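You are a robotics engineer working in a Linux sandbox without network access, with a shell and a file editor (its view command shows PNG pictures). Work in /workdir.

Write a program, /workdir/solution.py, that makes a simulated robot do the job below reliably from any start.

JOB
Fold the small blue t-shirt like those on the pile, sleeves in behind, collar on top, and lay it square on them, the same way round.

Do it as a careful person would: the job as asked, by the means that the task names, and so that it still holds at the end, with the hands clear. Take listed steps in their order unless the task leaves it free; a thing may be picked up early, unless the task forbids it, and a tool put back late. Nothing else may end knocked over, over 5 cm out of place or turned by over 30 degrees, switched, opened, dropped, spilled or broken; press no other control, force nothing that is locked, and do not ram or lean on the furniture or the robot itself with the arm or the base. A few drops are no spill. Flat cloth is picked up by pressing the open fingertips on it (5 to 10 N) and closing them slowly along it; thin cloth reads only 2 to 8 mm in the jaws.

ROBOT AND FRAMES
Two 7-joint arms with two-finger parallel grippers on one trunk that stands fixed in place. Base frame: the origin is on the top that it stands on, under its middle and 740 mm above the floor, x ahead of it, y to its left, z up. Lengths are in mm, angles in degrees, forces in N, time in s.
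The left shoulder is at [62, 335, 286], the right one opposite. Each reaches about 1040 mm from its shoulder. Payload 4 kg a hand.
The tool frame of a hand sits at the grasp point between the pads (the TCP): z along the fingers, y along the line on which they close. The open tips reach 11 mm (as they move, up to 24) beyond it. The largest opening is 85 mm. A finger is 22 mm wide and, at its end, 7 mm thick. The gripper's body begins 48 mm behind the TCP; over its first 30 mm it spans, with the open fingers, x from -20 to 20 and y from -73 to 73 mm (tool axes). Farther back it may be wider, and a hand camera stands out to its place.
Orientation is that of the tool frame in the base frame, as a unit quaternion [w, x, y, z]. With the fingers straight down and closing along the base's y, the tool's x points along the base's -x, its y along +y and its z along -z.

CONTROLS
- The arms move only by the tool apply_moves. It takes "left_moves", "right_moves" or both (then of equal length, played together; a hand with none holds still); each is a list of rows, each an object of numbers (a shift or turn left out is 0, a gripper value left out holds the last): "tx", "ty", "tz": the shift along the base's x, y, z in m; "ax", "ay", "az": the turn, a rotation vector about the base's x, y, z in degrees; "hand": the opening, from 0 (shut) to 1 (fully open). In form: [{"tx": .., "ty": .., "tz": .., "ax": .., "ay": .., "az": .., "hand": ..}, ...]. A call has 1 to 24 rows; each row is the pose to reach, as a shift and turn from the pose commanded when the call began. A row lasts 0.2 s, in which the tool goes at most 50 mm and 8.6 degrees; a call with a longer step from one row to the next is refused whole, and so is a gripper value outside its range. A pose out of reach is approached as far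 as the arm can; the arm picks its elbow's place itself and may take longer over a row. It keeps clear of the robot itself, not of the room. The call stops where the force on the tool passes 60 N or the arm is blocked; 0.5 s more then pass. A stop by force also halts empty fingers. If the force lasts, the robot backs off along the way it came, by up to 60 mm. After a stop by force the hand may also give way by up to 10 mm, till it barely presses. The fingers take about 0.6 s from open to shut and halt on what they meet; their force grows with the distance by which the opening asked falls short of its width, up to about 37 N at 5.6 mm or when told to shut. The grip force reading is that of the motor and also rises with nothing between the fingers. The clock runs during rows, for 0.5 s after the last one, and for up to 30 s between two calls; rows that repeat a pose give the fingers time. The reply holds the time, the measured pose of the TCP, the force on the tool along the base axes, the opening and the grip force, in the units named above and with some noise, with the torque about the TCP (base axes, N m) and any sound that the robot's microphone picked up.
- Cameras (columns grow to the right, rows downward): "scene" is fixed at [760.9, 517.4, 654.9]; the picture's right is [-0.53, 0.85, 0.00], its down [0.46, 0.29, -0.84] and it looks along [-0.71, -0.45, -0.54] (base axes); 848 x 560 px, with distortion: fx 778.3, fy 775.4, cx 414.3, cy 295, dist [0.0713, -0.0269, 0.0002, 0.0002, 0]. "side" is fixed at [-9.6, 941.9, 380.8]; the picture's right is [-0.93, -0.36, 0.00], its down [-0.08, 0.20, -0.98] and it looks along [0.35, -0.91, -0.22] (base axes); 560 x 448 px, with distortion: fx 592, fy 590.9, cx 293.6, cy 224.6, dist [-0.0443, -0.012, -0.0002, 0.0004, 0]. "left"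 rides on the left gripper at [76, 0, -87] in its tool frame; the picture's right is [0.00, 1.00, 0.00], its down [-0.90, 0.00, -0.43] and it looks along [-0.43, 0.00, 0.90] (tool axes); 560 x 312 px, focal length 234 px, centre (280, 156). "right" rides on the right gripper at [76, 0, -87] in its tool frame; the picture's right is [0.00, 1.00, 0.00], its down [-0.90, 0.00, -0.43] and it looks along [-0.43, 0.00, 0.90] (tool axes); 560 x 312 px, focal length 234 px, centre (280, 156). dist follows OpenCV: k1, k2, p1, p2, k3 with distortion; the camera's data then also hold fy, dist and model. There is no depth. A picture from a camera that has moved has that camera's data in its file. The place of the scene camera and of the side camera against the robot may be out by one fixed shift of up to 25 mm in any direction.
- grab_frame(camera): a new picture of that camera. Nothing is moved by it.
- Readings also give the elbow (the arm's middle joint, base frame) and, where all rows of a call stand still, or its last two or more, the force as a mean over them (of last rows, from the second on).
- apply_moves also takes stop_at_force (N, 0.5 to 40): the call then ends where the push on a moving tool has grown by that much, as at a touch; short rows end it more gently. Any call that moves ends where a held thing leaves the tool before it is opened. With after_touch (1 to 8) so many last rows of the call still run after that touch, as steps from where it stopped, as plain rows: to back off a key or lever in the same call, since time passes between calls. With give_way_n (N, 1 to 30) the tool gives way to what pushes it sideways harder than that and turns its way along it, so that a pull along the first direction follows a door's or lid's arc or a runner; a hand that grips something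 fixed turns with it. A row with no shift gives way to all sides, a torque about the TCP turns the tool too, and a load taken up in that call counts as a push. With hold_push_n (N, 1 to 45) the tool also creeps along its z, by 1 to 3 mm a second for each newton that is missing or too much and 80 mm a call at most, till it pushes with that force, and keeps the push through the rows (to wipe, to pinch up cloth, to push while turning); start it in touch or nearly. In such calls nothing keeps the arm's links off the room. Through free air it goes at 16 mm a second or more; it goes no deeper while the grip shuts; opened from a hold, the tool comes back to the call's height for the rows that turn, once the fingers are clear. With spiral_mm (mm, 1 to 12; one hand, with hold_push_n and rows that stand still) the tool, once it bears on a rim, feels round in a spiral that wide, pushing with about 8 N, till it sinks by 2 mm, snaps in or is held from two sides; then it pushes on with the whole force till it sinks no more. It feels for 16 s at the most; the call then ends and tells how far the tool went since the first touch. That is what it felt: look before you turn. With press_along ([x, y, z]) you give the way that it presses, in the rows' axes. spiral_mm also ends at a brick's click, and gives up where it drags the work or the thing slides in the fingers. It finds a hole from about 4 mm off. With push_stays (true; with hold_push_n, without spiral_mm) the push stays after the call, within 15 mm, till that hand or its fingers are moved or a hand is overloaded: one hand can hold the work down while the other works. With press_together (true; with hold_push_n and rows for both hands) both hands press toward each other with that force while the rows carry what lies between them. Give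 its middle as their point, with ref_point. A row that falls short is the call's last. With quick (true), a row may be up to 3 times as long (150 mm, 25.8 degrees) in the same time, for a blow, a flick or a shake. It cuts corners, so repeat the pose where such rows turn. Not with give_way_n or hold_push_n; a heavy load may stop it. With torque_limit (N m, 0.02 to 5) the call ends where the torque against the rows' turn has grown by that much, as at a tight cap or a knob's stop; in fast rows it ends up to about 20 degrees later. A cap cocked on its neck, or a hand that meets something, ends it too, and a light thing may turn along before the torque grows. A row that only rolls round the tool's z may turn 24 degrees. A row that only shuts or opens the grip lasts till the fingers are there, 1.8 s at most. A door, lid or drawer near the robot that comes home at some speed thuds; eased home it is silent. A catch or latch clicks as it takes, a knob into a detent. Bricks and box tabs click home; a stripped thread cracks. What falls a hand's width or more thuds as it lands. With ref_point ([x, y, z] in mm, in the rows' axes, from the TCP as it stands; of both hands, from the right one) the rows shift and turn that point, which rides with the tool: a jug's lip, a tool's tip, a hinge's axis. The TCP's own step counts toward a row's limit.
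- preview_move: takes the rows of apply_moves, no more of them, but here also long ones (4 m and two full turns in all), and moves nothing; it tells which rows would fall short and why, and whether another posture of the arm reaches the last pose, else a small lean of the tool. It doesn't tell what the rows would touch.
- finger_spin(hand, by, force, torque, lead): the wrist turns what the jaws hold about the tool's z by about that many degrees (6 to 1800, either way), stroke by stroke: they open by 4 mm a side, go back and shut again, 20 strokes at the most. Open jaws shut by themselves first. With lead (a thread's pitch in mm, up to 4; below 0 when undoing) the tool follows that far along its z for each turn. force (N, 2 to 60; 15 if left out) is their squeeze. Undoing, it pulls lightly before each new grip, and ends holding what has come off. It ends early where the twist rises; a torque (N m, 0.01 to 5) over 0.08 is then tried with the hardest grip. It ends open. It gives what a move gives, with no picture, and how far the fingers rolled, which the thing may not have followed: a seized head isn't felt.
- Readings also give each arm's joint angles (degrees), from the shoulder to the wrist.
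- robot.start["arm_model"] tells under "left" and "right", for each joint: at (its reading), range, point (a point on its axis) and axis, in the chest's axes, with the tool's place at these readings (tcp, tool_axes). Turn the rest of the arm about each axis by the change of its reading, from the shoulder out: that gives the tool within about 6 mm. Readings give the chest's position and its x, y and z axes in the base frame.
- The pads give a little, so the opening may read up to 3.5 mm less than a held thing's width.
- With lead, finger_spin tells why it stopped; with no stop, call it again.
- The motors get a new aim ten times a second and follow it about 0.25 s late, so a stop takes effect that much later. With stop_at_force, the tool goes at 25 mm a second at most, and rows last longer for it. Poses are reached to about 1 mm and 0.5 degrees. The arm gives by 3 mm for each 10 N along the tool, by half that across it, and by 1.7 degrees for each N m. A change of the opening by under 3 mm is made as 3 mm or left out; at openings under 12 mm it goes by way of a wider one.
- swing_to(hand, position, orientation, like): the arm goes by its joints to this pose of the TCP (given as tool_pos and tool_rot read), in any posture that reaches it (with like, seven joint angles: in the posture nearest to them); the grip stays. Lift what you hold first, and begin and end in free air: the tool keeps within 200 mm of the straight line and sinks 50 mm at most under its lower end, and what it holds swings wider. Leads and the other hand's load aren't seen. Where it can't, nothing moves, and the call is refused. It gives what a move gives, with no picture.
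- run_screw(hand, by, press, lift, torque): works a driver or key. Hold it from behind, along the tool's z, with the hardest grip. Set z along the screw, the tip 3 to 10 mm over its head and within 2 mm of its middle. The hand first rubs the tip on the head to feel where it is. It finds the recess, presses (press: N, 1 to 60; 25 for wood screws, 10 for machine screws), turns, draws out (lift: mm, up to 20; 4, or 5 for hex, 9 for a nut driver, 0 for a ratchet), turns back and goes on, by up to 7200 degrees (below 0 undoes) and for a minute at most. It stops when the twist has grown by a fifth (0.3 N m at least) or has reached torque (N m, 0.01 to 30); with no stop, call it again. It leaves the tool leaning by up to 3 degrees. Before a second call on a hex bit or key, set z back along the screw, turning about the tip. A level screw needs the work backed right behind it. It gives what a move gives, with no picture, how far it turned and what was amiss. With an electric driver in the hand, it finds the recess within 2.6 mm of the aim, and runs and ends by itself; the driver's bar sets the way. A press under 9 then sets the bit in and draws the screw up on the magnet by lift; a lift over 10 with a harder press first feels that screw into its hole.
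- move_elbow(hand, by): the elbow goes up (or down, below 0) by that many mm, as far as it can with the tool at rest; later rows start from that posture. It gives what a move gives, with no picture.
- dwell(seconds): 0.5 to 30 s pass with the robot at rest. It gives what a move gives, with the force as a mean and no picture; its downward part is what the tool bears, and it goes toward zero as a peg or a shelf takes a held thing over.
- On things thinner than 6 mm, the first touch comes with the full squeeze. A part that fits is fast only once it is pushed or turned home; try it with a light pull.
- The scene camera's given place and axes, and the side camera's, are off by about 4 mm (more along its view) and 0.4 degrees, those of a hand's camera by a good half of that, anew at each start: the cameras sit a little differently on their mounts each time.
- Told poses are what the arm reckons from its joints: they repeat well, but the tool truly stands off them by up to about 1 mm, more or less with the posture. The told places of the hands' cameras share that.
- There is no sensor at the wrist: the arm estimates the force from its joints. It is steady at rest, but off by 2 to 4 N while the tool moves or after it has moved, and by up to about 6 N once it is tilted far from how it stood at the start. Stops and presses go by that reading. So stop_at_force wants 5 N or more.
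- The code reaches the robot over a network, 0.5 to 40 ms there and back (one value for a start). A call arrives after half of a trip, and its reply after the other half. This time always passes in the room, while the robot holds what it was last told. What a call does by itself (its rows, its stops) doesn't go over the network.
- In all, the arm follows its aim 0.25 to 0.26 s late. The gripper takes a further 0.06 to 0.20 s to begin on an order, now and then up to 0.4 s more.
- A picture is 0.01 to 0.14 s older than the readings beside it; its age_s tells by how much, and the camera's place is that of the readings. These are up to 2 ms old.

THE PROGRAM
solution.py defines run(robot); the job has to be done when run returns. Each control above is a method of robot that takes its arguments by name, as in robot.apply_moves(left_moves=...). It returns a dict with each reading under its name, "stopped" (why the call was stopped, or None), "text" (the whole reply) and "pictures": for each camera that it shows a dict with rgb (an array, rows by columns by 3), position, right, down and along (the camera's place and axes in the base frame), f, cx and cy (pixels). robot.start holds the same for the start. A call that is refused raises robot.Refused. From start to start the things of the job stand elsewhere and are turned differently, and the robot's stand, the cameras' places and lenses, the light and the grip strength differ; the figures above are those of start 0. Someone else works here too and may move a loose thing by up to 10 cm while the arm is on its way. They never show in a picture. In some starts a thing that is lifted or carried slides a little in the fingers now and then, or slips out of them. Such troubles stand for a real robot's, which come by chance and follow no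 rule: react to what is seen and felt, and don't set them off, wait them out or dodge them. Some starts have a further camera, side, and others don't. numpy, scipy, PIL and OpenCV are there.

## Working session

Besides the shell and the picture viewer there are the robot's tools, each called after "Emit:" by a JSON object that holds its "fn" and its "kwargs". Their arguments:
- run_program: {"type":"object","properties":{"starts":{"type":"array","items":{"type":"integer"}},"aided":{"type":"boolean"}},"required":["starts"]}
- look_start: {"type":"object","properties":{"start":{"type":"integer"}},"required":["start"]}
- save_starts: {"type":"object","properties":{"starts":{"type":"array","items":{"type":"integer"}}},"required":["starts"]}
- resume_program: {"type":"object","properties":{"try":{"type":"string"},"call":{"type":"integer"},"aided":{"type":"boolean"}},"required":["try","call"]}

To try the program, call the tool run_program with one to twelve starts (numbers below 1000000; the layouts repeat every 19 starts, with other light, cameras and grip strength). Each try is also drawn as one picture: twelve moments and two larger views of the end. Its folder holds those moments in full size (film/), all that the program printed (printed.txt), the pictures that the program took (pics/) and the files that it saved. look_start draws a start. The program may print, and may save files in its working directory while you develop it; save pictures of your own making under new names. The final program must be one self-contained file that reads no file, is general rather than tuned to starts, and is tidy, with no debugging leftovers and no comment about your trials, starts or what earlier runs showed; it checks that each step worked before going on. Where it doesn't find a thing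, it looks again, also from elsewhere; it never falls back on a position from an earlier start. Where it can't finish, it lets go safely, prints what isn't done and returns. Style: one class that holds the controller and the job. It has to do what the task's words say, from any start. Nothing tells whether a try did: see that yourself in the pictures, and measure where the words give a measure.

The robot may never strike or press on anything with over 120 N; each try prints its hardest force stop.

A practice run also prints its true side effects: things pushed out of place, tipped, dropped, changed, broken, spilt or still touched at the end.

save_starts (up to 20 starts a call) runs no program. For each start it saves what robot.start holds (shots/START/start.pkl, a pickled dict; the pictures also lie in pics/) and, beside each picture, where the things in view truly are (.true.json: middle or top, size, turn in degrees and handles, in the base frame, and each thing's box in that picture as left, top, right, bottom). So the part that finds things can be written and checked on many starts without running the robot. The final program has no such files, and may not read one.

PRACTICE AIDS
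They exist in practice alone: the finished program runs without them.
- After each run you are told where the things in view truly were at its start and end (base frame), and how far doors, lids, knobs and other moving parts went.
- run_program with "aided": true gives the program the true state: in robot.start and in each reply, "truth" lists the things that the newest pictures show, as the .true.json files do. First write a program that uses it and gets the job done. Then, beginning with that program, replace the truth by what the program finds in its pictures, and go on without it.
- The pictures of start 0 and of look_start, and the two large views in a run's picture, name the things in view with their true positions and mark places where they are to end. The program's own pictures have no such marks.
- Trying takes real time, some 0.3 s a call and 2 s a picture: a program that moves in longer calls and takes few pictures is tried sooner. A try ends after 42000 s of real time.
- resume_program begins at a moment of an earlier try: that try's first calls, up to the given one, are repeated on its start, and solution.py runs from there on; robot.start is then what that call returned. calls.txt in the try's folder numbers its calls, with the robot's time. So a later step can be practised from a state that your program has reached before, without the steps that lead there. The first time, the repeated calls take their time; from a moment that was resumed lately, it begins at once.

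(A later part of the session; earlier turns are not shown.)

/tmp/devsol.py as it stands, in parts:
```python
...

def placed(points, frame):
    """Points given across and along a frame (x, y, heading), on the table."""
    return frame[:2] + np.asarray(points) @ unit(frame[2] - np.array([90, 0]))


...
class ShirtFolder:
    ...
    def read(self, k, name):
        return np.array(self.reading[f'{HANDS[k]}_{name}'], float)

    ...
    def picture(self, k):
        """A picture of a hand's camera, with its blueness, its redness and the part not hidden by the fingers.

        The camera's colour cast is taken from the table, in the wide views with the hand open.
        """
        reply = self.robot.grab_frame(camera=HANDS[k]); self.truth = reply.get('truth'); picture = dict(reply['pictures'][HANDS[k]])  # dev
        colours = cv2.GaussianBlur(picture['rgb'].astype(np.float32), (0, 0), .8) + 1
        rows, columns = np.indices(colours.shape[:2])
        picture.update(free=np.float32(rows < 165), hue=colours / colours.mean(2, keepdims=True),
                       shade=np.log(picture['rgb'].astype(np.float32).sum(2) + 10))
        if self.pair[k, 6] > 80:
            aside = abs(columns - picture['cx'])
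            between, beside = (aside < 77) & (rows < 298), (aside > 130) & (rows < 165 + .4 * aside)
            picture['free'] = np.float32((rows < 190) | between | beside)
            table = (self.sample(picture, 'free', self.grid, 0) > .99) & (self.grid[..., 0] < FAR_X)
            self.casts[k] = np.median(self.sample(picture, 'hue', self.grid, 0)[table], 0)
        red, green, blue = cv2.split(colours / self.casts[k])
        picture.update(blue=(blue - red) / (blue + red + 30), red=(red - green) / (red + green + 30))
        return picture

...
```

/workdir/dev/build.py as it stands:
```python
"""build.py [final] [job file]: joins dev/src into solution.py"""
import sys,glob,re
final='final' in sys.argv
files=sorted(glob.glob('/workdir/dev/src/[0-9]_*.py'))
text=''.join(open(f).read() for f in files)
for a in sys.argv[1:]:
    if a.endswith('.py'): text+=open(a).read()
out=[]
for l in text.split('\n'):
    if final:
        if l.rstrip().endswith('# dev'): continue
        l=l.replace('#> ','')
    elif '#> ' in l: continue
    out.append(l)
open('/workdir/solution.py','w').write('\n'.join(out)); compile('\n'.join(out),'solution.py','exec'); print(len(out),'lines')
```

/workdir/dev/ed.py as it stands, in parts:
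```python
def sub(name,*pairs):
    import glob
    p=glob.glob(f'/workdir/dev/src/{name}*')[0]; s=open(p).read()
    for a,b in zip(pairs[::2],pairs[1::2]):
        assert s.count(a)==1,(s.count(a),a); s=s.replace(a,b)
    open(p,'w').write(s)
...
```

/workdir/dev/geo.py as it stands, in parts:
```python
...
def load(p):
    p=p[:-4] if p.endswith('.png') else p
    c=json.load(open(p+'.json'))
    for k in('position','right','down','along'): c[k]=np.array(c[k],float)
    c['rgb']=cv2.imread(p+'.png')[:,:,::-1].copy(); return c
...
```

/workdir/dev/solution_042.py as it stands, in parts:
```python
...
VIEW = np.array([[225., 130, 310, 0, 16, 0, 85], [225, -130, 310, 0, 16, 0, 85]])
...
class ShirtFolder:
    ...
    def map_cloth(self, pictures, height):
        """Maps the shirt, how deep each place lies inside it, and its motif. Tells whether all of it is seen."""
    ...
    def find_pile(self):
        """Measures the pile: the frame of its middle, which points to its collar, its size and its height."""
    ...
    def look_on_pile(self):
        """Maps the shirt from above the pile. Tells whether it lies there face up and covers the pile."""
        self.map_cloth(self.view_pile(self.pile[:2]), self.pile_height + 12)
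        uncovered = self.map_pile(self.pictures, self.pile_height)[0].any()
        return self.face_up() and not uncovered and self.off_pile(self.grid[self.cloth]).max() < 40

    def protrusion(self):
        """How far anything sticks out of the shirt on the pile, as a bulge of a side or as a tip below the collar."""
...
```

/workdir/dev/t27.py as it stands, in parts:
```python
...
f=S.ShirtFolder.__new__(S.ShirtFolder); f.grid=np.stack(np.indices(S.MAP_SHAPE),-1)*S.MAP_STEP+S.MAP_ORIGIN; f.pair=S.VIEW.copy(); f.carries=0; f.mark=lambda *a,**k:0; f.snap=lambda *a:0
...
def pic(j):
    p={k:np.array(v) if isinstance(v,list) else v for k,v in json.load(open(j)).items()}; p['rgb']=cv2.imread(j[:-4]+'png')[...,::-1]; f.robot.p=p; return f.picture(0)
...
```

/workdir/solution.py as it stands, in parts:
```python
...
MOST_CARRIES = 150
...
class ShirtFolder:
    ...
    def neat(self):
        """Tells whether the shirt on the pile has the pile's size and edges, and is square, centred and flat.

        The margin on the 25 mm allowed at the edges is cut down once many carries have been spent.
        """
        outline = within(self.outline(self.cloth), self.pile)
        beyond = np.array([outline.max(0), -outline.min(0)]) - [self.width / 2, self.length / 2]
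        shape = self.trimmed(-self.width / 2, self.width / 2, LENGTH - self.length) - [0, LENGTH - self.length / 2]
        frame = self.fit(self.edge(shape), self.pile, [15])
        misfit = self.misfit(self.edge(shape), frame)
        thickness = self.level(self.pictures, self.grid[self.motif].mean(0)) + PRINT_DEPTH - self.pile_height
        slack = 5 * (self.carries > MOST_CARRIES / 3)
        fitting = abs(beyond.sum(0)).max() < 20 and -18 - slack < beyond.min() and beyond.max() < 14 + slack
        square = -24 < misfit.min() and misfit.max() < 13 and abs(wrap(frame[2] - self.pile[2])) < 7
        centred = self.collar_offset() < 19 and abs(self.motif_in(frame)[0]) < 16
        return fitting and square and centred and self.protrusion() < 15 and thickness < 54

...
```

```bash
cd /workdir/dev; cat > t45.py <<'E'
import sys; sys.argv=sys.argv[:1]
exec(open('/workdir/dev/t27.py').read().split("if __name__")[0])
from scipy import ndimage
rows=[];seen=set()
for d in sorted(glob.glob('/workdir/runs/0[2-4]*_start*'))[::-1]:
    n=d.split('start')[-1]
    if n in seen: continue
    P=sorted([p for p in glob.glob(d+'/pics/*t.json') if '/000_' not in p],key=lambda p:int(p.split('/')[-1].split('_')[0]))
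    if len(P)<8: continue
    seen.add(n)
    for side in ('left','right'):
        R=[];B=[];T=[];C=[]
        for j in [p for p in P if side in p.split('/')[-1]][:4]:
            if json.load(open(j))['position'][2]<380: continue
            p=pic(j); rgb=p['rgb']; fr=p['free']>.5
            m=ndimage.binary_erosion((p['red']>.12)&fr,iterations=4); mb=ndimage.binary_erosion((p['blue']>.17)&fr,iterations=4)
            R+=list(np.c_[rgb[m],p['red'][m]]); B+=list(np.c_[rgb[mb],p['blue'][mb]]); T.append(np.median(rgb[fr],0)); C.append(f.casts[0].copy())
        if T: rows.append((np.mean(T),n,side,np.mean(T,0).round(),np.mean(C,0).round(2),np.median(R,0).round(2) if len(R)>500 else '',np.median(B,0).round(2) if len(B)>500 else ''))
np.set_printoptions(suppress=True)
rows.sort(key=lambda r:-r[0]); print(len(rows))
for r in rows[:16]+rows[len(rows)//2-2:len(rows)//2+2]+rows[-8:]: print(*r[1:])
print('red',np.sort([r[5][3] for r in rows if len(r[5])])); print('blue',np.sort([r[6][3] for r in rows if len(r[6])]))
E
time python3 t45.py; python3 - <<'E'
import cv2,numpy as np
d='/workdir/runs/042_start36101/pics/'
ims=[cv2.imread(d+n+'.png') for n in ('009_left','005_left','006_right','000_left')]
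cv2.imwrite('/workdir/pics/m.png',cv2.resize(np.vstack([np.hstack(ims[:2]),np.hstack(ims[2:])]),None,fx=1.5,fy=1.5))
E
```

```text
140
36101 left [223. 203. 179.] [1.1  1.01 0.89] [255.   157.   137.     0.18] [155.   205.   253.     0.31]
6020 left [186. 170. 155.] [1.09 1.   0.9 ] [254.   134.   120.     0.25] [128.   171.   242.     0.36]
36101 right [190. 174. 148.] [1.11 1.02 0.87]  [115.   152.5  208.     0.35]
123 right [175. 168. 151.] [1.07 1.02 0.91]  [116.   162.   232.     0.37]
8018 right [167. 162. 159.] [1.03 0.99 0.98]  [115.   162.   244.     0.35]
7010 right [163. 153. 143.] [1.07 0.99 0.93]  [113.   154.   229.     0.37]
165 right [157. 150. 147.] [1.04 0.99 0.97]  [104.   145.   221.     0.35]
8018 left [155. 148. 150.] [1.02 0.98 1.  ] [217.   117.   119.     0.26] [110.   154.   237.     0.34]
28511 right [160. 150. 135.] [1.09 1.   0.91]  [101.   139.   203.     0.38]
167 left [157. 148. 136.] [1.06 1.01 0.93] [223.   116.   106.     0.27] [ 99.   140.   204.     0.37]
4019 left [156. 146. 136.] [1.06 1.01 0.93] [217.   113.   104.     0.26] [100.   141.   205.     0.37]
4019 right [159. 147. 132.] [1.1 1.  0.9]  [105.   143.   204.     0.37]
91 right [160. 148. 130.] [1.1  1.01 0.9 ]  [112.   150.   212.     0.36]
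123 left [160. 147. 130.] [1.09 1.01 0.89] [223.   117.   103.     0.25] [108.   147.   204.     0.36]
97 right [155. 147. 133.] [1.06 1.02 0.92] [212.   110.   100.     0.27] [ 89.   127.   185.     0.37]
7010 left [152. 144. 136.] [1.05 1.01 0.94] [211.   110.   103.     0.26] [103.   146.   216.     0.37]
174 right [134. 123. 111.] [1.1 1.  0.9]  [ 92.   124.   180.     0.37]
24704 left [130. 124. 114.] [1.05 1.01 0.93] [183.    95.    87.     0.27] [ 87.   125.   185.     0.37]
125 left [136. 120. 111.] [1.1  0.99 0.91] [193.    94.    86.     0.27] [ 84.   113.   168.     0.37]
150 right [139. 121. 105.] [1.14 0.99 0.87]  [50.   65.   75.    0.26]
140 right [111. 100.  93.] [1.1  0.98 0.91]  [ 73.    96.   148.     0.37]
152 right [113. 101.  87.] [1.12 1.   0.88]  [41.   56.   65.    0.26]
32316 right [106.  98.  93.] [1.08 0.99 0.93]  [ 75.   102.   158.     0.37]
154 right [107.  97.  87.] [1.09 1.   0.91] [152.    74.    67.     0.27] [ 65.    88.   133.     0.36]
10015 right [101.  95.  92.] [1.04 1.   0.96] [147.    73.    70.     0.28] [ 58.    83.   133.     0.36]
10015 left [101.  94.  89.] [1.06 0.99 0.95]  [ 63.    88.   141.     0.36]
124 left [101.  92.  88.] [1.06 0.99 0.94] [149.    73.    70.     0.27] [ 65.    91.   143.     0.37]
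119 left [92. 90. 86.] [1.03 1.01 0.96]  [ 62.    90.   143.     0.37]
red [0.18 0.25 0.25 0.26 0.26 0.26 0.26 0.26 0.26 0.26 0.27 0.27 0.27 0.27
 0.27 0.27 0.27 0.27 0.27 0.27 0.27 0.27 0.27 0.27 0.27 0.27 0.27 0.27
 0.27 0.27 0.27 0.27 0.27 0.27 0.27 0.27 0.27 0.27 0.27 0.27 0.27 0.27
 0.27 0.27 0.27 0.27 0.27 0.27 0.27 0.27 0.27 0.27 0.27 0.27 0.27 0.27
 0.27 0.27 0.27 0.27 0.27 0.27 0.27 0.27 0.27 0.27 0.27 0.27 0.28]
blue [0.26 0.26 0.27 0.31 0.34 0.35 0.35 0.35 0.36 0.36 0.36 0.36 0.36 0.36
 0.36 0.36 0.36 0.36 0.36 0.36 0.36 0.36 0.36 0.36 0.36 0.36 0.36 0.37
 0.37 0.37 0.37 0.37 0.37 0.37 0.37 0.37 0.37 0.37 0.37 0.37 0.37 0.37
 0.37 0.37 0.37 0.37 0.37 0.37 0.37 0.37 0.37 0.37 0.37 0.37 0.37 0.37
 0.37 0.37 0.37 0.37 0.37 0.37 0.37 0.37 0.37 0.37 0.37 0.37 0.37 0.37
 0.37 0.37 0.37 0.37 0.37 0.37 0.37 0.37 0.37 0.37 0.37 0.37 0.37 0.37
 0.37 0.37 0.37 0.37 0.37 0.37 0.37 0.37 0.37 0.37 0.37 0.37 0.37 0.37
 0.37 0.37 0.37 0.37 0.37 0.37 0.37 0.37 0.37 0.37 0.37 0.37 0.37 0.37
 0.37 0.37 0.37 0.37 0.37 0.37 0.37 0.37 0.37 0.38 0.38 0.38 0.38 0.38
 0.38 0.38 0.38 0.38 0.38 0.38 0.38 0.38 0.38 0.38 0.38 0.38]
real	0m22.756s
user	0m20.285s
sys	0m2.649s
```

View /workdir/pics/m.png

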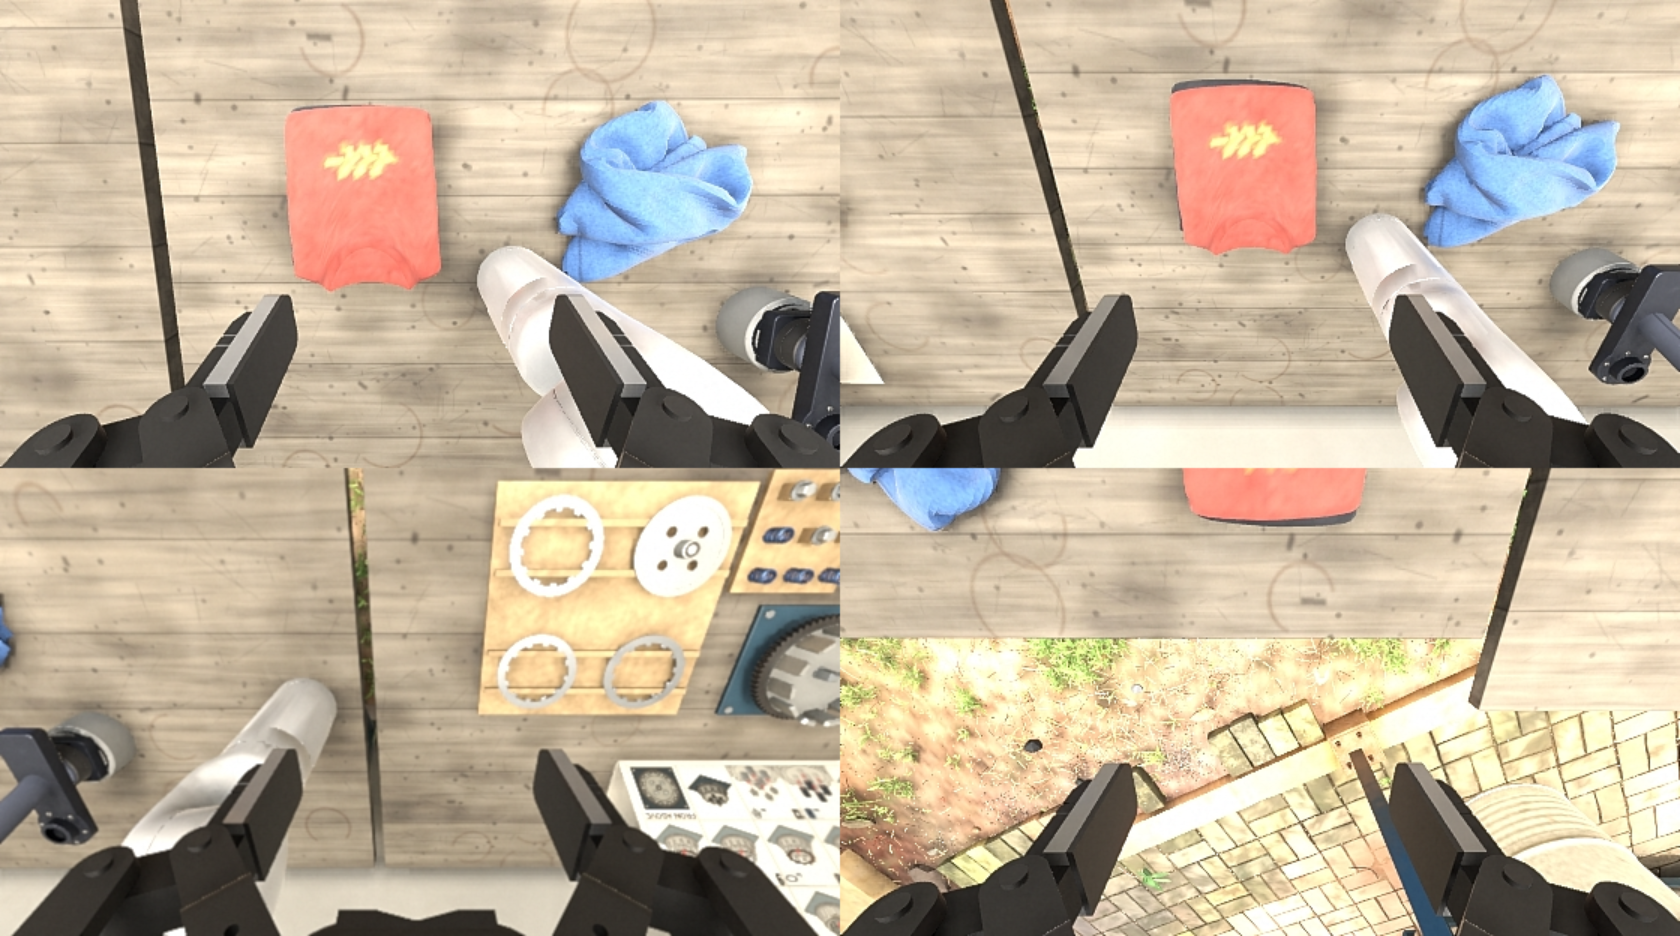

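```bash
cd /workdir/dev; cat ed.py; python3 - <<'E'
from ed import *
sub('3','''        picture.update(blue=(blue - red) / (blue + red + 30), red=(red - green) / (red + green + 30))
''','''        glare = np.clip((colours - 238) / 15, 0, 1)
        picture.update(blue=np.maximum(contrast(blue, red), glare[..., 2] * (2.2 * contrast(green, red) + 1) - 1),
                       red=(1 + glare[..., 0]) * contrast(red, green))
''')
sub('3','''        The camera's colour cast is taken from the table, in the wide views with the hand open.
''','''        The camera's colour cast is taken from the table, in the wide views with the hand open. Where glare
        saturates a colour channel, blueness is read from the other two, and redness is counted double.
''')
sub('1','''def placed(points, frame):''','''def contrast(colour, other):
    return (colour - other) / (colour + other + 30)


def placed(points, frame):''')
E
cat t36.py; python3 t27.py 042
```

```text
def sub(name,*pairs):
    import glob
    p=glob.glob(f'/workdir/dev/src/{name}*')[0]; s=open(p).read()
    for a,b in zip(pairs[::2],pairs[1::2]):
        assert s.count(a)==1,(s.count(a),a); s=s.replace(a,b)
    open(p,'w').write(s)
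def func(name,fn,new):
    """replace method fn (with its decorator) by new text"""
    import glob,re
    p=glob.glob(f'/workdir/dev/src/{name}*')[0]; s=open(p).read()
    m=re.search(r'(    @staticmethod\n)?    def '+fn+r'\(.*?(?=^    (?:def |@|# ---)|^def |\Z)',s,re.S|re.M); assert m,fn
    open(p,'w').write(s[:m.start()]+(new.strip('\n')+'\n\n' if new else '')+s[m.end():])
"""final builds: sheet of the table looks of a try, with the next grips. t36.py run start [from to]"""
import sys; sys.argv,A=sys.argv[:1],sys.argv[1:]
exec(open('/workdir/dev/t27.py').read().split("if __name__")[0])
d=f'/workdir/runs/{A[0]}_start{A[1]}'
P=sorted([p for p in glob.glob(d+'/pics/*t.json') if '/000_' not in p],key=lambda p:int(p.split('/')[-1].split('_')[0]))
J=[json.load(open(p)) for p in P]; ims=[]
G=np.stack(np.meshgrid(np.arange(440,-60,-3.2),np.arange(430,-430,-3.2),indexing='ij'),-1)
for i in range(len(P)-1):
    p=np.array(J[i]['position'])
    if 'left' in P[i] and abs(p-[267,130,438]).max()<5:
        ps=[pic(P[i]),pic(P[i+1])]; ps=[dict(q,**{str(c):q['rgb'][...,c].astype(np.float32) for c in range(3)}) for q in ps]
        im=np.ascontiguousarray(np.nan_to_num(np.stack([f.mosaic(ps,str(c),G,5) for c in (2,1,0)],-1)).astype(np.uint8))
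        for j in range(i+2,min(i+10,len(P))):
            q=J[j]; pos=np.array(q['position'])
            if abs(pos-[267,130,438]).max()<5: break
            if pos[2]<300:
                al,dn=np.array(q['along']),np.array(q['down']); z=.9*al-.43*dn; x=-.43*al-.9*dn; tip=pos-76*x+111*z
                cv2.circle(im,(int((430-tip[1])/3.2),int((440-tip[0])/3.2)),4,(0,0,255),-1)
        cv2.putText(im,str(len(ims)),(3,16),0,.6,(0,0,255),2); ims.append(im)
a,b=map(int,A[2:4]) if len(A)>2 else (0,len(ims)); ims=ims[a:b]; c=7
ims+=[ims[0]*0]*(-len(ims)%c); cv2.imwrite('/workdir/pics/m.png',np.vstack([np.hstack(ims[i:i+c]) for i in range(0,len(ims),c)]))
20908 True pile [168, 518, -179] h43 [6, -1] -2 size [-10, -4] beyond [1, -6, -10, 2] misfit [-23, 2] bulge 7 motif [-2, -29] thick 40 collar 7
22803 False pile [166, 516, 181] h43 [0, 12] 1 size [15, 12] beyond [9, 17, 7, -5] misfit [-15, 10] bulge 8 motif [-4, -38] thick 46 collar 1
22803 True pile [166, 516, -179] h42 [-5, -9] 2 size [9, 2] beyond [-4, -9, 13, 11] misfit [-12, 7] bulge 15 motif [-4, -41] thick 43 collar 8
24704 False pile [168, 519, 181] h43 [9, 12] -2 size [27, 6] beyond [28, 13, -2, -7] misfit [-18, 19] bulge 13 motif [-9, -35] thick 40 collar 13
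24704 True pile [167, 521, 182] h44 [-3, 2] 0 size [7, 0] beyond [-1, -1, 8, 0] misfit [-19, 6] bulge 12 motif [-5, -35] thick 46 collar 6
26606 True pile [167, 518, 181] h43 [1, -5] -1 size [-1, -2] beyond [-2, -10, 1, 8] misfit [-13, 3] bulge 9 motif [0, -39] thick 43 collar 6
28511 True pile [166, 521, 181] h50 [0, 2] 1 size [5, 6] beyond [1, 3, 4, 3] misfit [-15, 6] bulge 14 motif [9, -33] thick 34 collar 9
30413 True pile [167, 521, 181] h44 [0, 1] -3 size [-6, -8] beyond [-5, -4, -1, -4] misfit [-17, 1] bulge 12 motif [2, -40] thick 44 collar 6
32316 False pile [215, 520, -179] h40 [3, 0] -5 size [17, 1] beyond [10, 0, 7, 1] misfit [-14, 4] bulge 15 motif [-2, -37] thick 35 collar 7
32316 True pile [216, 519, -179] h42 [-6, 3] -1 size [-1, 3] beyond [-6, 4, 5, -1] misfit [-15, 5] bulge 10 motif [3, -37] thick 38 collar 2
34202 True pile [187, -511, 4] h43 [4, -3] -3 size [15, 5] beyond [14, -3, 1, 8] misfit [-13, 9] bulge 10 motif [4, -40] thick 33 collar 0
38014 False pile [194, -513, 4] h42 [8, 0] -2 size [9, 1] beyond [14, -3, -6, 4] misfit [-15, 7] bulge 14 motif [-2, -42] thick 44 collar 6
38014 True pile [194, -513, 3] h43 [3, -9] 1 size [-5, 6] beyond [2, -6, -7, 11] misfit [-12, 5] bulge 6 motif [1, -37] thick 39 collar 4
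```

```bash
cd /workdir/dev; cat > t46.py <<'E'
"""brightened real pictures: old against new colour layers"""
import sys; sys.argv=sys.argv[:1]
exec(open('/workdir/dev/t27.py').read().split("if __name__")[0])
import importlib.util
sp=importlib.util.spec_from_file_location('old','/workdir/dev/solution_042.py'); O=importlib.util.module_from_spec(sp); sp.loader.exec_module(O)
def mk(M):
    g=M.ShirtFolder.__new__(M.ShirtFolder); g.grid=f.grid; g.pair=S.VIEW.copy(); g.carries=0; g.mark=lambda *a,**k:0; g.snap=lambda *a:0; g.robot=R(); g.casts=np.ones((2,3),np.float32); return g
old,new=mk(O),mk(S)
def load(g,j,level):
    p={k:np.array(v) if isinstance(v,list) else v for k,v in json.load(open(j)).items()}; rgb=cv2.imread(j[:-4]+'png')[...,::-1]
    if level: rgb=np.clip(rgb*(level/np.median(rgb[:190].mean(2))),0,255).astype(np.uint8)
    p['rgb']=rgb; g.robot.p=p; return g.picture(0)
for d in sorted(glob.glob('/workdir/runs/042_*')):
    P=sorted([p for p in glob.glob(d+'/pics/*t.json') if '/000_' not in p],key=lambda p:int(p.split('/')[-1].split('_')[0]))
    pos=np.array([json.load(open(p))['position'] for p in P])
    piles=[i for i in range(1,len(P)) if abs(pos[i,2]-458)<8 and abs(pos[i-1,2]-458)<8 and abs(abs(pos[i,1]-pos[i-1,1])-120)<6 and abs(pos[i,1])>400]
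    looks=[i for i in range(len(P)-1) if 'left' in P[i] and abs(pos[i]-[267,130,438]).max()<5]
    print(d[-5:])
    for level in (0,205,225):
        line=f'  {level:3}'
        for g in (old,new):
            i=piles[0]; ps=[load(g,P[i-1],level),load(g,P[i],level)]; g.view_pile=lambda m:ps; g.pile=None; g.pile_sightings=lambda:[np.array([pos[i,0]-48,(pos[i,1]+pos[i-1,1])/2])]
            try: g.find_pile(); line+=f' | pile {g.pile.round().astype(int).tolist()} {g.width:.0f}x{g.length:.0f} h{g.pile_height}'
            except RuntimeError: line+=' | pile NONE'
            for i in looks[-3:-2]+looks[len(looks)//2:][:1]:
                g.map_cloth([load(g,P[i],level),load(g,P[i+1],level)],5); line+=f' a{g.cloth.sum()*4//100} m{g.motif.sum()*4}'
            if looks:
                i=piles[-1]; ps=[load(g,P[i-1],level),load(g,P[i],level)]
                if g.pile is not None: line+=f' on {g.look_on_pile()} a{g.cloth.sum()*4//100} b{g.protrusion() if g.cloth.any() else -1:.0f}'
        print(line)
E
time python3 t46.py
```

```text
20908
    0 | pile [168, 517, -179] 193x231 h41 a992 m1524 a1072 m0 on True a363 b8 | pile [168, 517, 181] 193x231 h41 a992 m1524 a1072 m0 on True a363 b8
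  205 | pile NONE a992 m1204 a1074 m0 | pile [168, 517, -179] 193x232 h41 a992 m628 a1074 m0 on True a363 b8
  225 | pile NONE a987 m1428 a1071 m0 | pile [168, 517, -179] 193x232 h41 a989 m136 a1072 m0 on False a361 b8
22803
    0 | pile [166, 516, -179] 192x231 h42 a998 m1444 a551 m1696 on True a405 b15 | pile [166, 516, -179] 192x231 h42 a998 m1444 a551 m1696 on True a405 b15
  205 | pile [166, 516, -179] 193x231 h42 a999 m1412 a384 m0 on True a405 b15 | pile [166, 516, -179] 193x231 h42 a999 m1396 a537 m2136 on True a405 b15
  225 | pile NONE a988 m1636 a335 m0 | pile [165, 517, 182] 193x232 h42 a995 m1580 a473 m0 on True a404 b14
24704
    0 | pile [169, 519, 181] 190x229 h46 a1050 m1420 a436 m0 on True a393 b12 | pile [169, 519, 181] 190x229 h46 a1050 m1420 a436 m0 on True a393 b12
  205 | pile [168, 520, 182] 191x229 h46 a1051 m1240 a436 m0 on True a394 b13 | pile [168, 520, 182] 191x229 h46 a1051 m1240 a436 m0 on True a394 b13
  225 | pile NONE a1045 m1360 a429 m0 | pile [168, 519, 181] 191x230 h46 a1048 m1356 a433 m0 on True a393 b13
26606
    0 | pile [167, 518, -179] 190x230 h48 a1066 m1500 a1338 m1504 on True a381 b10 | pile [167, 518, 181] 190x230 h48 a1066 m1500 a1338 m1504 on True a381 b10
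  205 | pile [167, 517, -179] 191x229 h48 a1064 m1452 a1336 m1348 on True a378 b10 | pile [167, 517, -179] 191x229 h48 a1065 m1376 a1337 m1316 on True a380 b10
  225 | pile NONE a1010 m0 a1325 m1544 | pile [167, 518, -179] 190x230 h48 a1061 m1408 a1333 m1384 on True a378 b10
28511
    0 | pile [165, 521, 182] 191x231 h49 a1025 m1364 a1127 m1316 on True a404 b14 | pile [165, 521, 182] 191x231 h49 a1025 m1364 a1127 m1316 on True a404 b14
  205 | pile NONE a1025 m616 a1127 m760 | pile [165, 521, 182] 191x231 h49 a1025 m616 a1128 m748 on True a405 b14
  225 | pile NONE a1021 m116 a1112 m204 | pile [165, 521, 182] 191x231 h49 a1022 m116 a1127 m188 on False a403 b14
30413
    0 | pile [167, 521, 182] 191x233 h43 a1057 m1448 a917 m772 on True a362 b15 | pile [167, 521, 182] 191x233 h43 a1057 m1448 a917 m772 on True a362 b15
  205 | pile NONE a1056 m752 a917 m620 | pile [166, 521, 182] 191x234 h43 a1056 m752 a917 m620 on True a362 b15
  225 | pile NONE a1051 m372 a914 m512 | pile [166, 521, 182] 191x233 h43 a1052 m372 a915 m512 on False a359 b15
32316
    0 | pile [216, 519, -179] 191x231 h42 a1005 m1512 a460 m244 on True a386 b10 | pile [216, 519, -179] 191x231 h42 a1005 m1512 a460 m244 on True a386 b10
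  205 | pile NONE a1005 m796 a460 m144 | pile [215, 519, -179] 191x232 h42 a1005 m700 a460 m108 on True a386 b9
  225 | pile NONE a999 m544 a449 m160 | pile [215, 519, -179] 191x233 h42 a1002 m272 a457 m96 on True a383 b11
34202
    0 | pile [31, -520, 2] 191x231 h43 a940 m1548 a668 m0 on True a416 b8 | pile [31, -520, 2] 191x231 h43 a940 m1548 a668 m0 on True a416 b8
  205 | pile [32, -521, 2] 191x230 h43 a941 m1560 a667 m0 on True a412 b8 | pile [32, -521, 2] 191x230 h43 a941 m1560 a667 m0 on True a415 b7
  225 | pile NONE a935 m1780 a662 m0 | pile [32, -521, 2] 191x230 h43 a936 m1708 a663 m0 on True a413 b7
36101
    0 | pile NONE | pile [164, 519, -179] 189x229 h48
  205 | pile NONE | pile [164, 519, -179] 189x229 h48
  225 | pile NONE | pile [164, 520, 182] 189x229 h48
38014
    0 | pile [133, -519, 2] 192x232 h42 a1028 m1404 a437 m0 on True a402 b7 | pile [133, -519, 2] 192x232 h42 a1028 m1404 a437 m0 on True a402 b7
  205 | pile NONE a1029 m304 a376 m0 | pile [133, -519, 2] 192x233 h42 a1029 m304 a431 m0 on True a402 b8
  225 | pile NONE a1026 m64 a364 m0 | pile [133, -518, 1] 192x233 h42 a1026 m64 a377 m0 on True a398 b8
real	0m38.029s
user	0m36.305s
sys	0m3.520s
```

```bash
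cd /workdir/dev; python3 - <<'E'
from ed import *
sub('3','''        glare = np.clip((colours - 238) / 15, 0, 1)
        picture.update(blue=np.maximum(contrast(blue, red), glare[..., 2] * (2.2 * contrast(green, red) + 1) - 1),
                       red=(1 + glare[..., 0]) * contrast(red, green))
''','''        red_glare, _, blue_glare = cv2.split(np.clip((colours - 238) / 15, 0, 1))
        blueness = np.maximum(contrast(blue, red), blue_glare * (2.2 * contrast(green, red) + 1) - 1)
        picture.update(blue=(1 - red_glare) * blueness, red=(1 + red_glare) * contrast(red, green))
''')
sub('3','''        The camera's colour cast is taken from the table, in the wide views with the hand open. Where glare
        saturates a colour channel, blueness is read from the other two, and redness is counted double.
''','''        The camera's colour cast is taken from the table, in the wide views with the hand open. Where glare
        saturates the blue channel, blueness is read from the green one. Where it saturates the red channel,
        nothing counts as blue and redness counts double.
''')
E
python3 t46.py | sed 's/| pile [^|]*|/|/'; for r in 037 039 040; do python3 t27.py $r last | cut -c1-170; done
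```

```text
20908
    0 | pile [168, 517, 181] 193x231 h41 a992 m1524 a1072 m0 on True a363 b8
  205 | pile [168, 517, -179] 193x232 h41 a992 m1588 a1074 m0 on True a363 b8
  225 | pile [168, 517, -179] 193x232 h41 a989 m1756 a1072 m0 on True a361 b8
22803
    0 | pile [166, 516, -179] 192x231 h42 a998 m1444 a551 m1696 on True a405 b15
  205 | pile [166, 516, -179] 193x231 h42 a999 m1492 a537 m2272 on True a405 b15
  225 | pile [165, 517, 182] 193x232 h42 a995 m1672 a473 m0 on True a404 b14
24704
    0 | pile [169, 519, 181] 190x229 h46 a1050 m1420 a436 m0 on True a393 b12
  205 | pile [168, 520, 182] 191x229 h46 a1051 m1416 a436 m0 on True a394 b13
  225 | pile [168, 519, 181] 191x230 h46 a1048 m1608 a433 m0 on True a393 b13
26606
    0 | pile [167, 518, 181] 190x230 h48 a1066 m1500 a1338 m1504 on True a381 b10
  205 | pile [167, 517, -179] 191x229 h48 a1065 m1492 a1337 m1372 on True a380 b10
  225 | pile [167, 518, -179] 190x230 h48 a1061 m1608 a1333 m1516 on True a378 b10
28511
    0 | pile [165, 521, 182] 191x231 h49 a1025 m1364 a1127 m1316 on True a404 b14
  205 | pile [165, 521, 182] 191x231 h49 a1025 m1412 a1128 m1316 on True a405 b14
  225 | pile [165, 521, 182] 191x231 h49 a1022 m1624 a1127 m1532 on True a403 b14
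30413
    0 | pile [167, 521, 182] 191x233 h43 a1057 m1448 a917 m772 on True a362 b15
  205 | pile [166, 521, 182] 191x234 h43 a1056 m1348 a917 m656 on True a362 b15
  225 | pile [166, 521, 182] 191x233 h43 a1052 m1456 a915 m640 on True a359 b15
32316
    0 | pile [216, 519, -179] 191x231 h42 a1005 m1512 a460 m244 on True a386 b10
  205 | pile [215, 519, -179] 191x232 h42 a1005 m1492 a460 m232 on True a386 b9
  225 | pile [215, 519, -179] 191x233 h42 a1002 m1676 a457 m268 on True a383 b11
34202
    0 | pile [31, -520, 2] 191x231 h43 a940 m1548 a668 m0 on True a416 b8
  205 | pile [32, -521, 2] 191x230 h43 a941 m1588 a667 m0 on True a415 b7
  225 | pile [32, -521, 2] 191x230 h43 a936 m1772 a663 m0 on True a413 b7
36101
    0 | pile [164, 519, -179] 189x229 h48
  205 | pile [164, 519, -179] 189x229 h48
  225 | pile [164, 520, 182] 189x229 h48
38014
    0 | pile [133, -519, 2] 192x232 h42 a1028 m1404 a437 m0 on True a402 b7
  205 | pile [133, -519, 2] 192x233 h42 a1029 m1312 a430 m0 on True a402 b8
  225 | pile [133, -518, 1] 192x233 h42 a1026 m1480 a375 m0 on True a398 b8
140 True pile [213, 520, 182] h43 [3, 3] -2 size [12, -5] beyond [10, -1, 3, -4] misfit [-17, 7] bulge 11 motif [5, -39] thick 39 collar 2
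141 True pile [167, 518, -179] h41 [7, 2] -3 size [7, -2] beyond [9, -1, -2, -1] misfit [-14, 2] bulge 11 motif [-5, -42] thick 40 collar 5
143 True pile [165, 520, 182] h45 [3, -4] 1 size [2, 2] beyond [1, -4, 1, 5] misfit [-18, 3] bulge 12 motif [2, -36] thick 40 collar 4
145 True pile [168, 524, 181] h43 [3, -2] -2 size [11, 3] beyond [10, 0, 1, 3] misfit [-11, 7] bulge 12 motif [-6, -37] thick 38 collar 7
147 True pile [196, -513, 5] h41 [0, -1] 0 size [3, 12] beyond [-1, 3, 4, 9] misfit [-13, 8] bulge 13 motif [-2, -32] thick 30 collar 2
149 True pile [218, 523, 181] h43 [7, -4] 0 size [-4, -2] beyond [5, -6, -9, 3] misfit [-14, 3] bulge 8 motif [7, -38] thick 38 collar 7
150 False pile [154, 518, 183] h41 [1, -23] 1 size [-3, -4] beyond [1, -27, -5, 23] misfit [-14, 4] bulge 10 motif [-9, -34] thick 42 collar 15
151 True pile [167, 519, -179] h43 [0, -6] 2 size [14, 0] beyond [4, -7, 10, 7] misfit [-11, 8] bulge 13 motif [5, -40] thick 39 collar 17
152 True pile [165, 520, 182] h40 [8, -8] -1 size [2, -11] beyond [10, -15, -7, 5] misfit [-17, 3] bulge 8 motif [0, -43] thick 46 collar 13
153 True pile [166, 519, 181] h45 [-1, -5] 1 size [11, 0] beyond [0, -5, 11, 5] misfit [-14, 9] bulge 11 motif [4, -34] thick 36 collar 1
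154 False pile [190, -510, 6] h40 [5, -4] 1 size [10, 12] beyond [13, 0, -3, 12] misfit [-21, 9] bulge 17 motif [-12, -36] thick 35 collar 22
157 True pile [194, -521, 3] h39 [9, -1] -2 size [-4, 11] beyond [7, 5, -11, 6] misfit [-14, 7] bulge 8 motif [5, -36] thick 36 collar 1
158 True pile [165, 521, -178] h42 [-1, -7] 3 size [13, -4] beyond [0, -11, 13, 7] misfit [-15, 7] bulge 15 motif [-5, -37] thick 41 collar 16
161 True pile [170, 517, 181] h45 [-12, -6] 3 size [-4, 3] beyond [-15, -4, 11, 6] misfit [-17, 3] bulge 12 motif [2, -33] thick 43 collar 1
163 True pile [166, 521, -178] h43 [-2, 1] -1 size [-15, -1] beyond [-10, 1, -6, -2] misfit [-14, 4] bulge 6 motif [-2, -36] thick 38 collar 4
165 True pile [168, 518, 181] h44 [-4, 4] -2 size [6, 0] beyond [0, 4, 5, -4] misfit [-15, 5] bulge 11 motif [1, -40] thick 41 collar 3
166 True pile [194, -510, 5] h47 [-2, 1] -4 size [2, -3] beyond [1, -1, 2, -2] misfit [-20, 4] bulge 11 motif [6, -44] thick 42 collar 6
167 False pile [164, 519, 182] h42 [0, -5] -2 size [1, 6] beyond [-1, -2, 2, 8] misfit [-15, 12] bulge 11 motif [12, -29] thick 35 collar 24
169 True pile [163, 519, 181] h43 [1, 1] 0 size [-15, 3] beyond [-8, 3, -8, -1] misfit [-22, 6] bulge 7 motif [10, -31] thick 39 collar 8
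172 True pile [166, 522, 181] h47 [7, 3] 0 size [-7, 4] beyond [5, 2, -11, 2] misfit [-19, 5] bulge 10 motif [6, -40] thick 49 collar 8
173 True pile [198, -516, 3] h41 [6, 2] -1 size [7, 10] beyond [12, 5, -6, 5] misfit [-18, 8] bulge 14 motif [-2, -40] thick 40 collar 11
174 True pile [167, 521, 181] h42 [-7, -4] 0 size [4, 0] beyond [-4, -5, 9, 5] misfit [-12, 5] bulge 10 motif [0, -35] thick 35 collar 8
175 True pile [164, 519, 183] h42 [-3, -5] 0 size [4, -4] beyond [-2, -9, 6, 5] misfit [-15, 3] bulge 7 motif [-5, -32] thick 42 collar 2
176 True pile [197, -512, 4] h49 [-11, 4] -1 size [9, 3] beyond [-4, 4, 13, -1] misfit [-16, 6] bulge 15 motif [1, -42] thick 41 collar 6
2002 True pile [218, 519, -179] h46 [-8, 2] 3 size [6, 7] beyond [-5, 4, 11, 2] misfit [-12, 4] bulge 11 motif [2, -36] thick 32 collar 4
3010 False pile [170, 517, 181] h48 [-12, -11] 0 size [7, -1] beyond [-7, -12, 14, 11] misfit [-14, 5] bulge 9 motif [-7, -34] thick 42 collar 20
4019 True pile [168, 520, 182] h43 [-7, -6] 1 size [9, -9] beyond [-4, -11, 13, 2] misfit [-17, 6] bulge 10 motif [-1, -46] thick 45 collar 1
5009 True pile [167, 519, 181] h41 [-10, -5] 0 size [0, -1] beyond [-9, -7, 10, 6] misfit [-11, 3] bulge 6 motif [-1, -38] thick 40 collar 4
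6020 True pile [216, 521, 181] h42 [-6, 2] 0 size [5, 6] beyond [-3, 5, 8, 1] misfit [-14, 6] bulge 9 motif [-2, -33] thick 32 collar 7
7010 True pile [164, 516, -179] h42 [-4, -11] -1 size [9, 0] beyond [2, -11, 7, 11] misfit [-12, 6] bulge 9 motif [1, -37] thick 36 collar 3
8018 True pile [163, 522, -178] h47 [4, 2] -1 size [-2, 3] beyond [2, 2, -4, 1] misfit [-19, 3] bulge 13 motif [4, -38] thick 37 collar 5
9020 True pile [193, -513, 5] h41 [0, 0] 0 size [-9, 11] beyond [-4, 2, -5, 8] misfit [-19, 9] bulge 8 motif [1, -37] thick 32 collar 4
10015 True pile [199, -507, 4] h46 [-13, 6] -3 size [2, -3] beyond [-10, 2, 12, -5] misfit [-16, 4] bulge 9 motif [-2, -48] thick 44 collar 7
11006 True pile [191, -514, 4] h47 [-4, -5] 0 size [-14, 8] beyond [-12, 0, -1, 8] misfit [-15, 7] bulge 8 motif [8, -37] thick 37 collar 6
12017 True pile [168, 521, -178] h44 [-5, 1] 0 size [-2, 1] beyond [-5, 1, 3, 0] misfit [-13, 3] bulge 6 motif [0, -35] thick 29 collar 2
13011 True pile [164, 520, 182] h48 [-4, -1] 1 size [18, 4] beyond [4, 1, 14, 3] misfit [-16, 10] bulge 15 motif [4, -34] thick 37 collar 3
```

```bash
cd /workdir/dev; python3 - <<'E'
from ed import *
sub('7','''        The margin on the 25 mm allowed at the edges is cut down once many carries have been spent.
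''','''        The margins on what is allowed are cut down once many carries have been spent.
''','''        slack = 5 * (self.carries > MOST_CARRIES / 3)
        fitting = abs(beyond.sum(0)).max() < 20 and -18 - slack < beyond.min() and beyond.max() < 14 + slack
''','''        lowest, highest, bulge = (-18, 14, 13.5) if self.carries <= MOST_CARRIES / 3 else (-23, 19, 15)
        fitting = abs(beyond.sum(0)).max() < 20 and lowest < beyond.min() and beyond.max() < highest
''','self.protrusion() < 15 and','self.protrusion() < bulge and')
E
python3 build.py final; cd ..; python3 -m pyflakes solution.py; diff dev/solution_042.py solution.py; cp solution.py dev/solution_043.py; rm -rf dev/src_043; cp -r dev/src dev/src_043
python3 -c "
for m,l in zip(range(2100,4000,137),(0,5,7,9,10,12,15,17,18,1,4)): print(19*m+l,end=' ')"; ls runs | grep -c .
```

```text
1155 lines
65a66,69
> def contrast(colour, other):
>     return (colour - other) / (colour + other + 30)
> 
> 
338c342,344
<         The camera's colour cast is taken from the table, in the wide views with the hand open.
---
>         The camera's colour cast is taken from the table, in the wide views with the hand open. Where glare
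>         saturates the blue channel, blueness is read from the green one. Where it saturates the red channel,
>         nothing counts as blue and redness counts double.
352c358,360
<         picture.update(blue=(blue - red) / (blue + red + 30), red=(red - green) / (red + green + 30))
---
>         red_glare, _, blue_glare = cv2.split(np.clip((colours - 238) / 15, 0, 1))
>         blueness = np.maximum(contrast(blue, red), blue_glare * (2.2 * contrast(green, red) + 1) - 1)
>         picture.update(blue=(1 - red_glare) * blueness, red=(1 + red_glare) * contrast(red, green))
1063c1071
<         The margin on the 25 mm allowed at the edges is cut down once many carries have been spent.
---
>         The margins on what is allowed are cut down once many carries have been spent.
1071,1072c1079,1080
<         slack = 5 * (self.carries > MOST_CARRIES / 3)
<         fitting = abs(beyond.sum(0)).max() < 20 and -18 - slack < beyond.min() and beyond.max() < 14 + slack
---
>         lowest, highest, bulge = (-18, 14, 13.5) if self.carries <= MOST_CARRIES / 3 else (-23, 19, 15)
>         fitting = abs(beyond.sum(0)).max() < 20 and lowest < beyond.min() and beyond.max() < highest
1075c1083
<         return fitting and square and centred and self.protrusion() < 15 and thickness < 54
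---
>         return fitting and square and centred and self.protrusion() < bulge and thickness < 54
39900 42508 45113 47718 50322 52927 55533 58138 60742 63328 65934 187
python3.13: No module named pyflakes
```

Emit:
{"fn": "run_program", "kwargs": {"starts": [36101,39900,42508]}}

```text
start 36101: the program ran to its end; ended at 1013 s after 500 calls; force stops 0; side effects: none; picture: runs/043_start36101/film.png
truly, at the start (base frame, mm): small blue t-shirt middle [170.0, 176.0, 26.0], its own corners (two of the hem, then the upper outer ends) [[151.0, 180.0, 1.0], [193.0, 128.0, 1.0], [220.0, 95.0, 5.0], [94.0, 239.0, 1.0]], the middle of its top edge [186.0, 62.0, 1.0], 24% lying open; folded old t-shirt middle [164.0, 520.0, 31.0], turned 91.0 degrees; folded old t-shirt middle [165.0, 528.0, 10.0], turned 89.0 degrees
truly, at the end (base frame, mm): small blue t-shirt middle [199.0, 526.0, 58.0], its own corners (two of the hem, then the upper outer ends) [[241.0, 499.0, 74.0], [227.0, 566.0, 69.0], [157.0, 578.0, 55.0], [121.0, 556.0, 44.0]], the middle of its top edge [67.0, 519.0, 43.0], 26% lying open

start 39900: the program ran to its end; ended at 869 s after 414 calls; force stops 0; side effects: none; picture: runs/043_start39900/film.png
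truly, at the start (base frame, mm): small blue t-shirt middle [222.0, 213.0, 26.0], its own corners (two of the hem, then the upper outer ends) [[206.0, 223.0, 1.0], [229.0, 160.0, 1.0], [244.0, 121.0, 5.0], [170.0, 297.0, 1.0]], the middle of its top edge [202.0, 100.0, 1.0], 24% lying open; folded old t-shirt middle [164.0, 520.0, 31.0], turned 91.0 degrees; folded old t-shirt middle [165.0, 528.0, 10.0], turned 89.0 degrees
truly, at the end (base frame, mm): small blue t-shirt middle [194.0, 526.0, 57.0], its own corners (two of the hem, then the upper outer ends) [[229.0, 493.0, 63.0], [196.0, 560.0, 71.0], [136.0, 603.0, 57.0], [122.0, 509.0, 43.0]], the middle of its top edge [63.0, 532.0, 43.0], 28% lying open
The fold did not come out neatly: beginning again.

start 42508: the program ran to its end; ended at 493 s after 231 calls; force stops 0; side effects: none; picture: runs/043_start42508/film.png
truly, at the start (base frame, mm): small blue t-shirt middle [124.0, -164.0, 26.0], its own corners (two of the hem, then the upper outer ends) [[139.0, -176.0, 1.0], [122.0, -111.0, 1.0], [110.0, -70.0, 5.0], [168.0, -253.0, 1.0]], the middle of its top edge [154.0, -54.0, 1.0], 24% lying open; folded old t-shirt middle [136.0, -520.0, 31.0], turned -89.0 degrees
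truly, at the end (base frame, mm): small blue t-shirt middle [114.0, -531.0, 57.0], its own corners (two of the hem, then the upper outer ends) [[81.0, -488.0, 69.0], [95.0, -571.0, 64.0], [173.0, -575.0, 61.0], [191.0, -541.0, 48.0]], the middle of its top edge [252.0, -511.0, 43.0], 28% lying open
```

```bash
cd /workdir/dev; python3 t27.py 043; cat ../runs/043_start36101/printed.txt
```

```text
36101 True pile [164, 519, 182] h47 [0, -2] -1 size [0, -6] beyond [-3, -5, 2, -1] misfit [-17, 3] bulge 9 motif [5, -41] thick 38 collar 2
39900 False pile [165, 514, -180] h38 [2, -13] 0 size [21, -2] beyond [12, -15, 9, 13] misfit [-16, 12] bulge 11 motif [4, -32] thick 33 collar 6
39900 True pile [166, 516, 182] h40 [4, -5] -2 size [10, 6] beyond [11, -2, -1, 9] misfit [-21, 10] bulge 11 motif [6, -27] thick 45 collar 8
42508 True pile [194, -518, 5] h36 [7, 1] 0 size [-4, 16] beyond [4, 7, -7, 9] misfit [-15, 11] bulge 8 motif [2, -35] thick 33 collar 3
```

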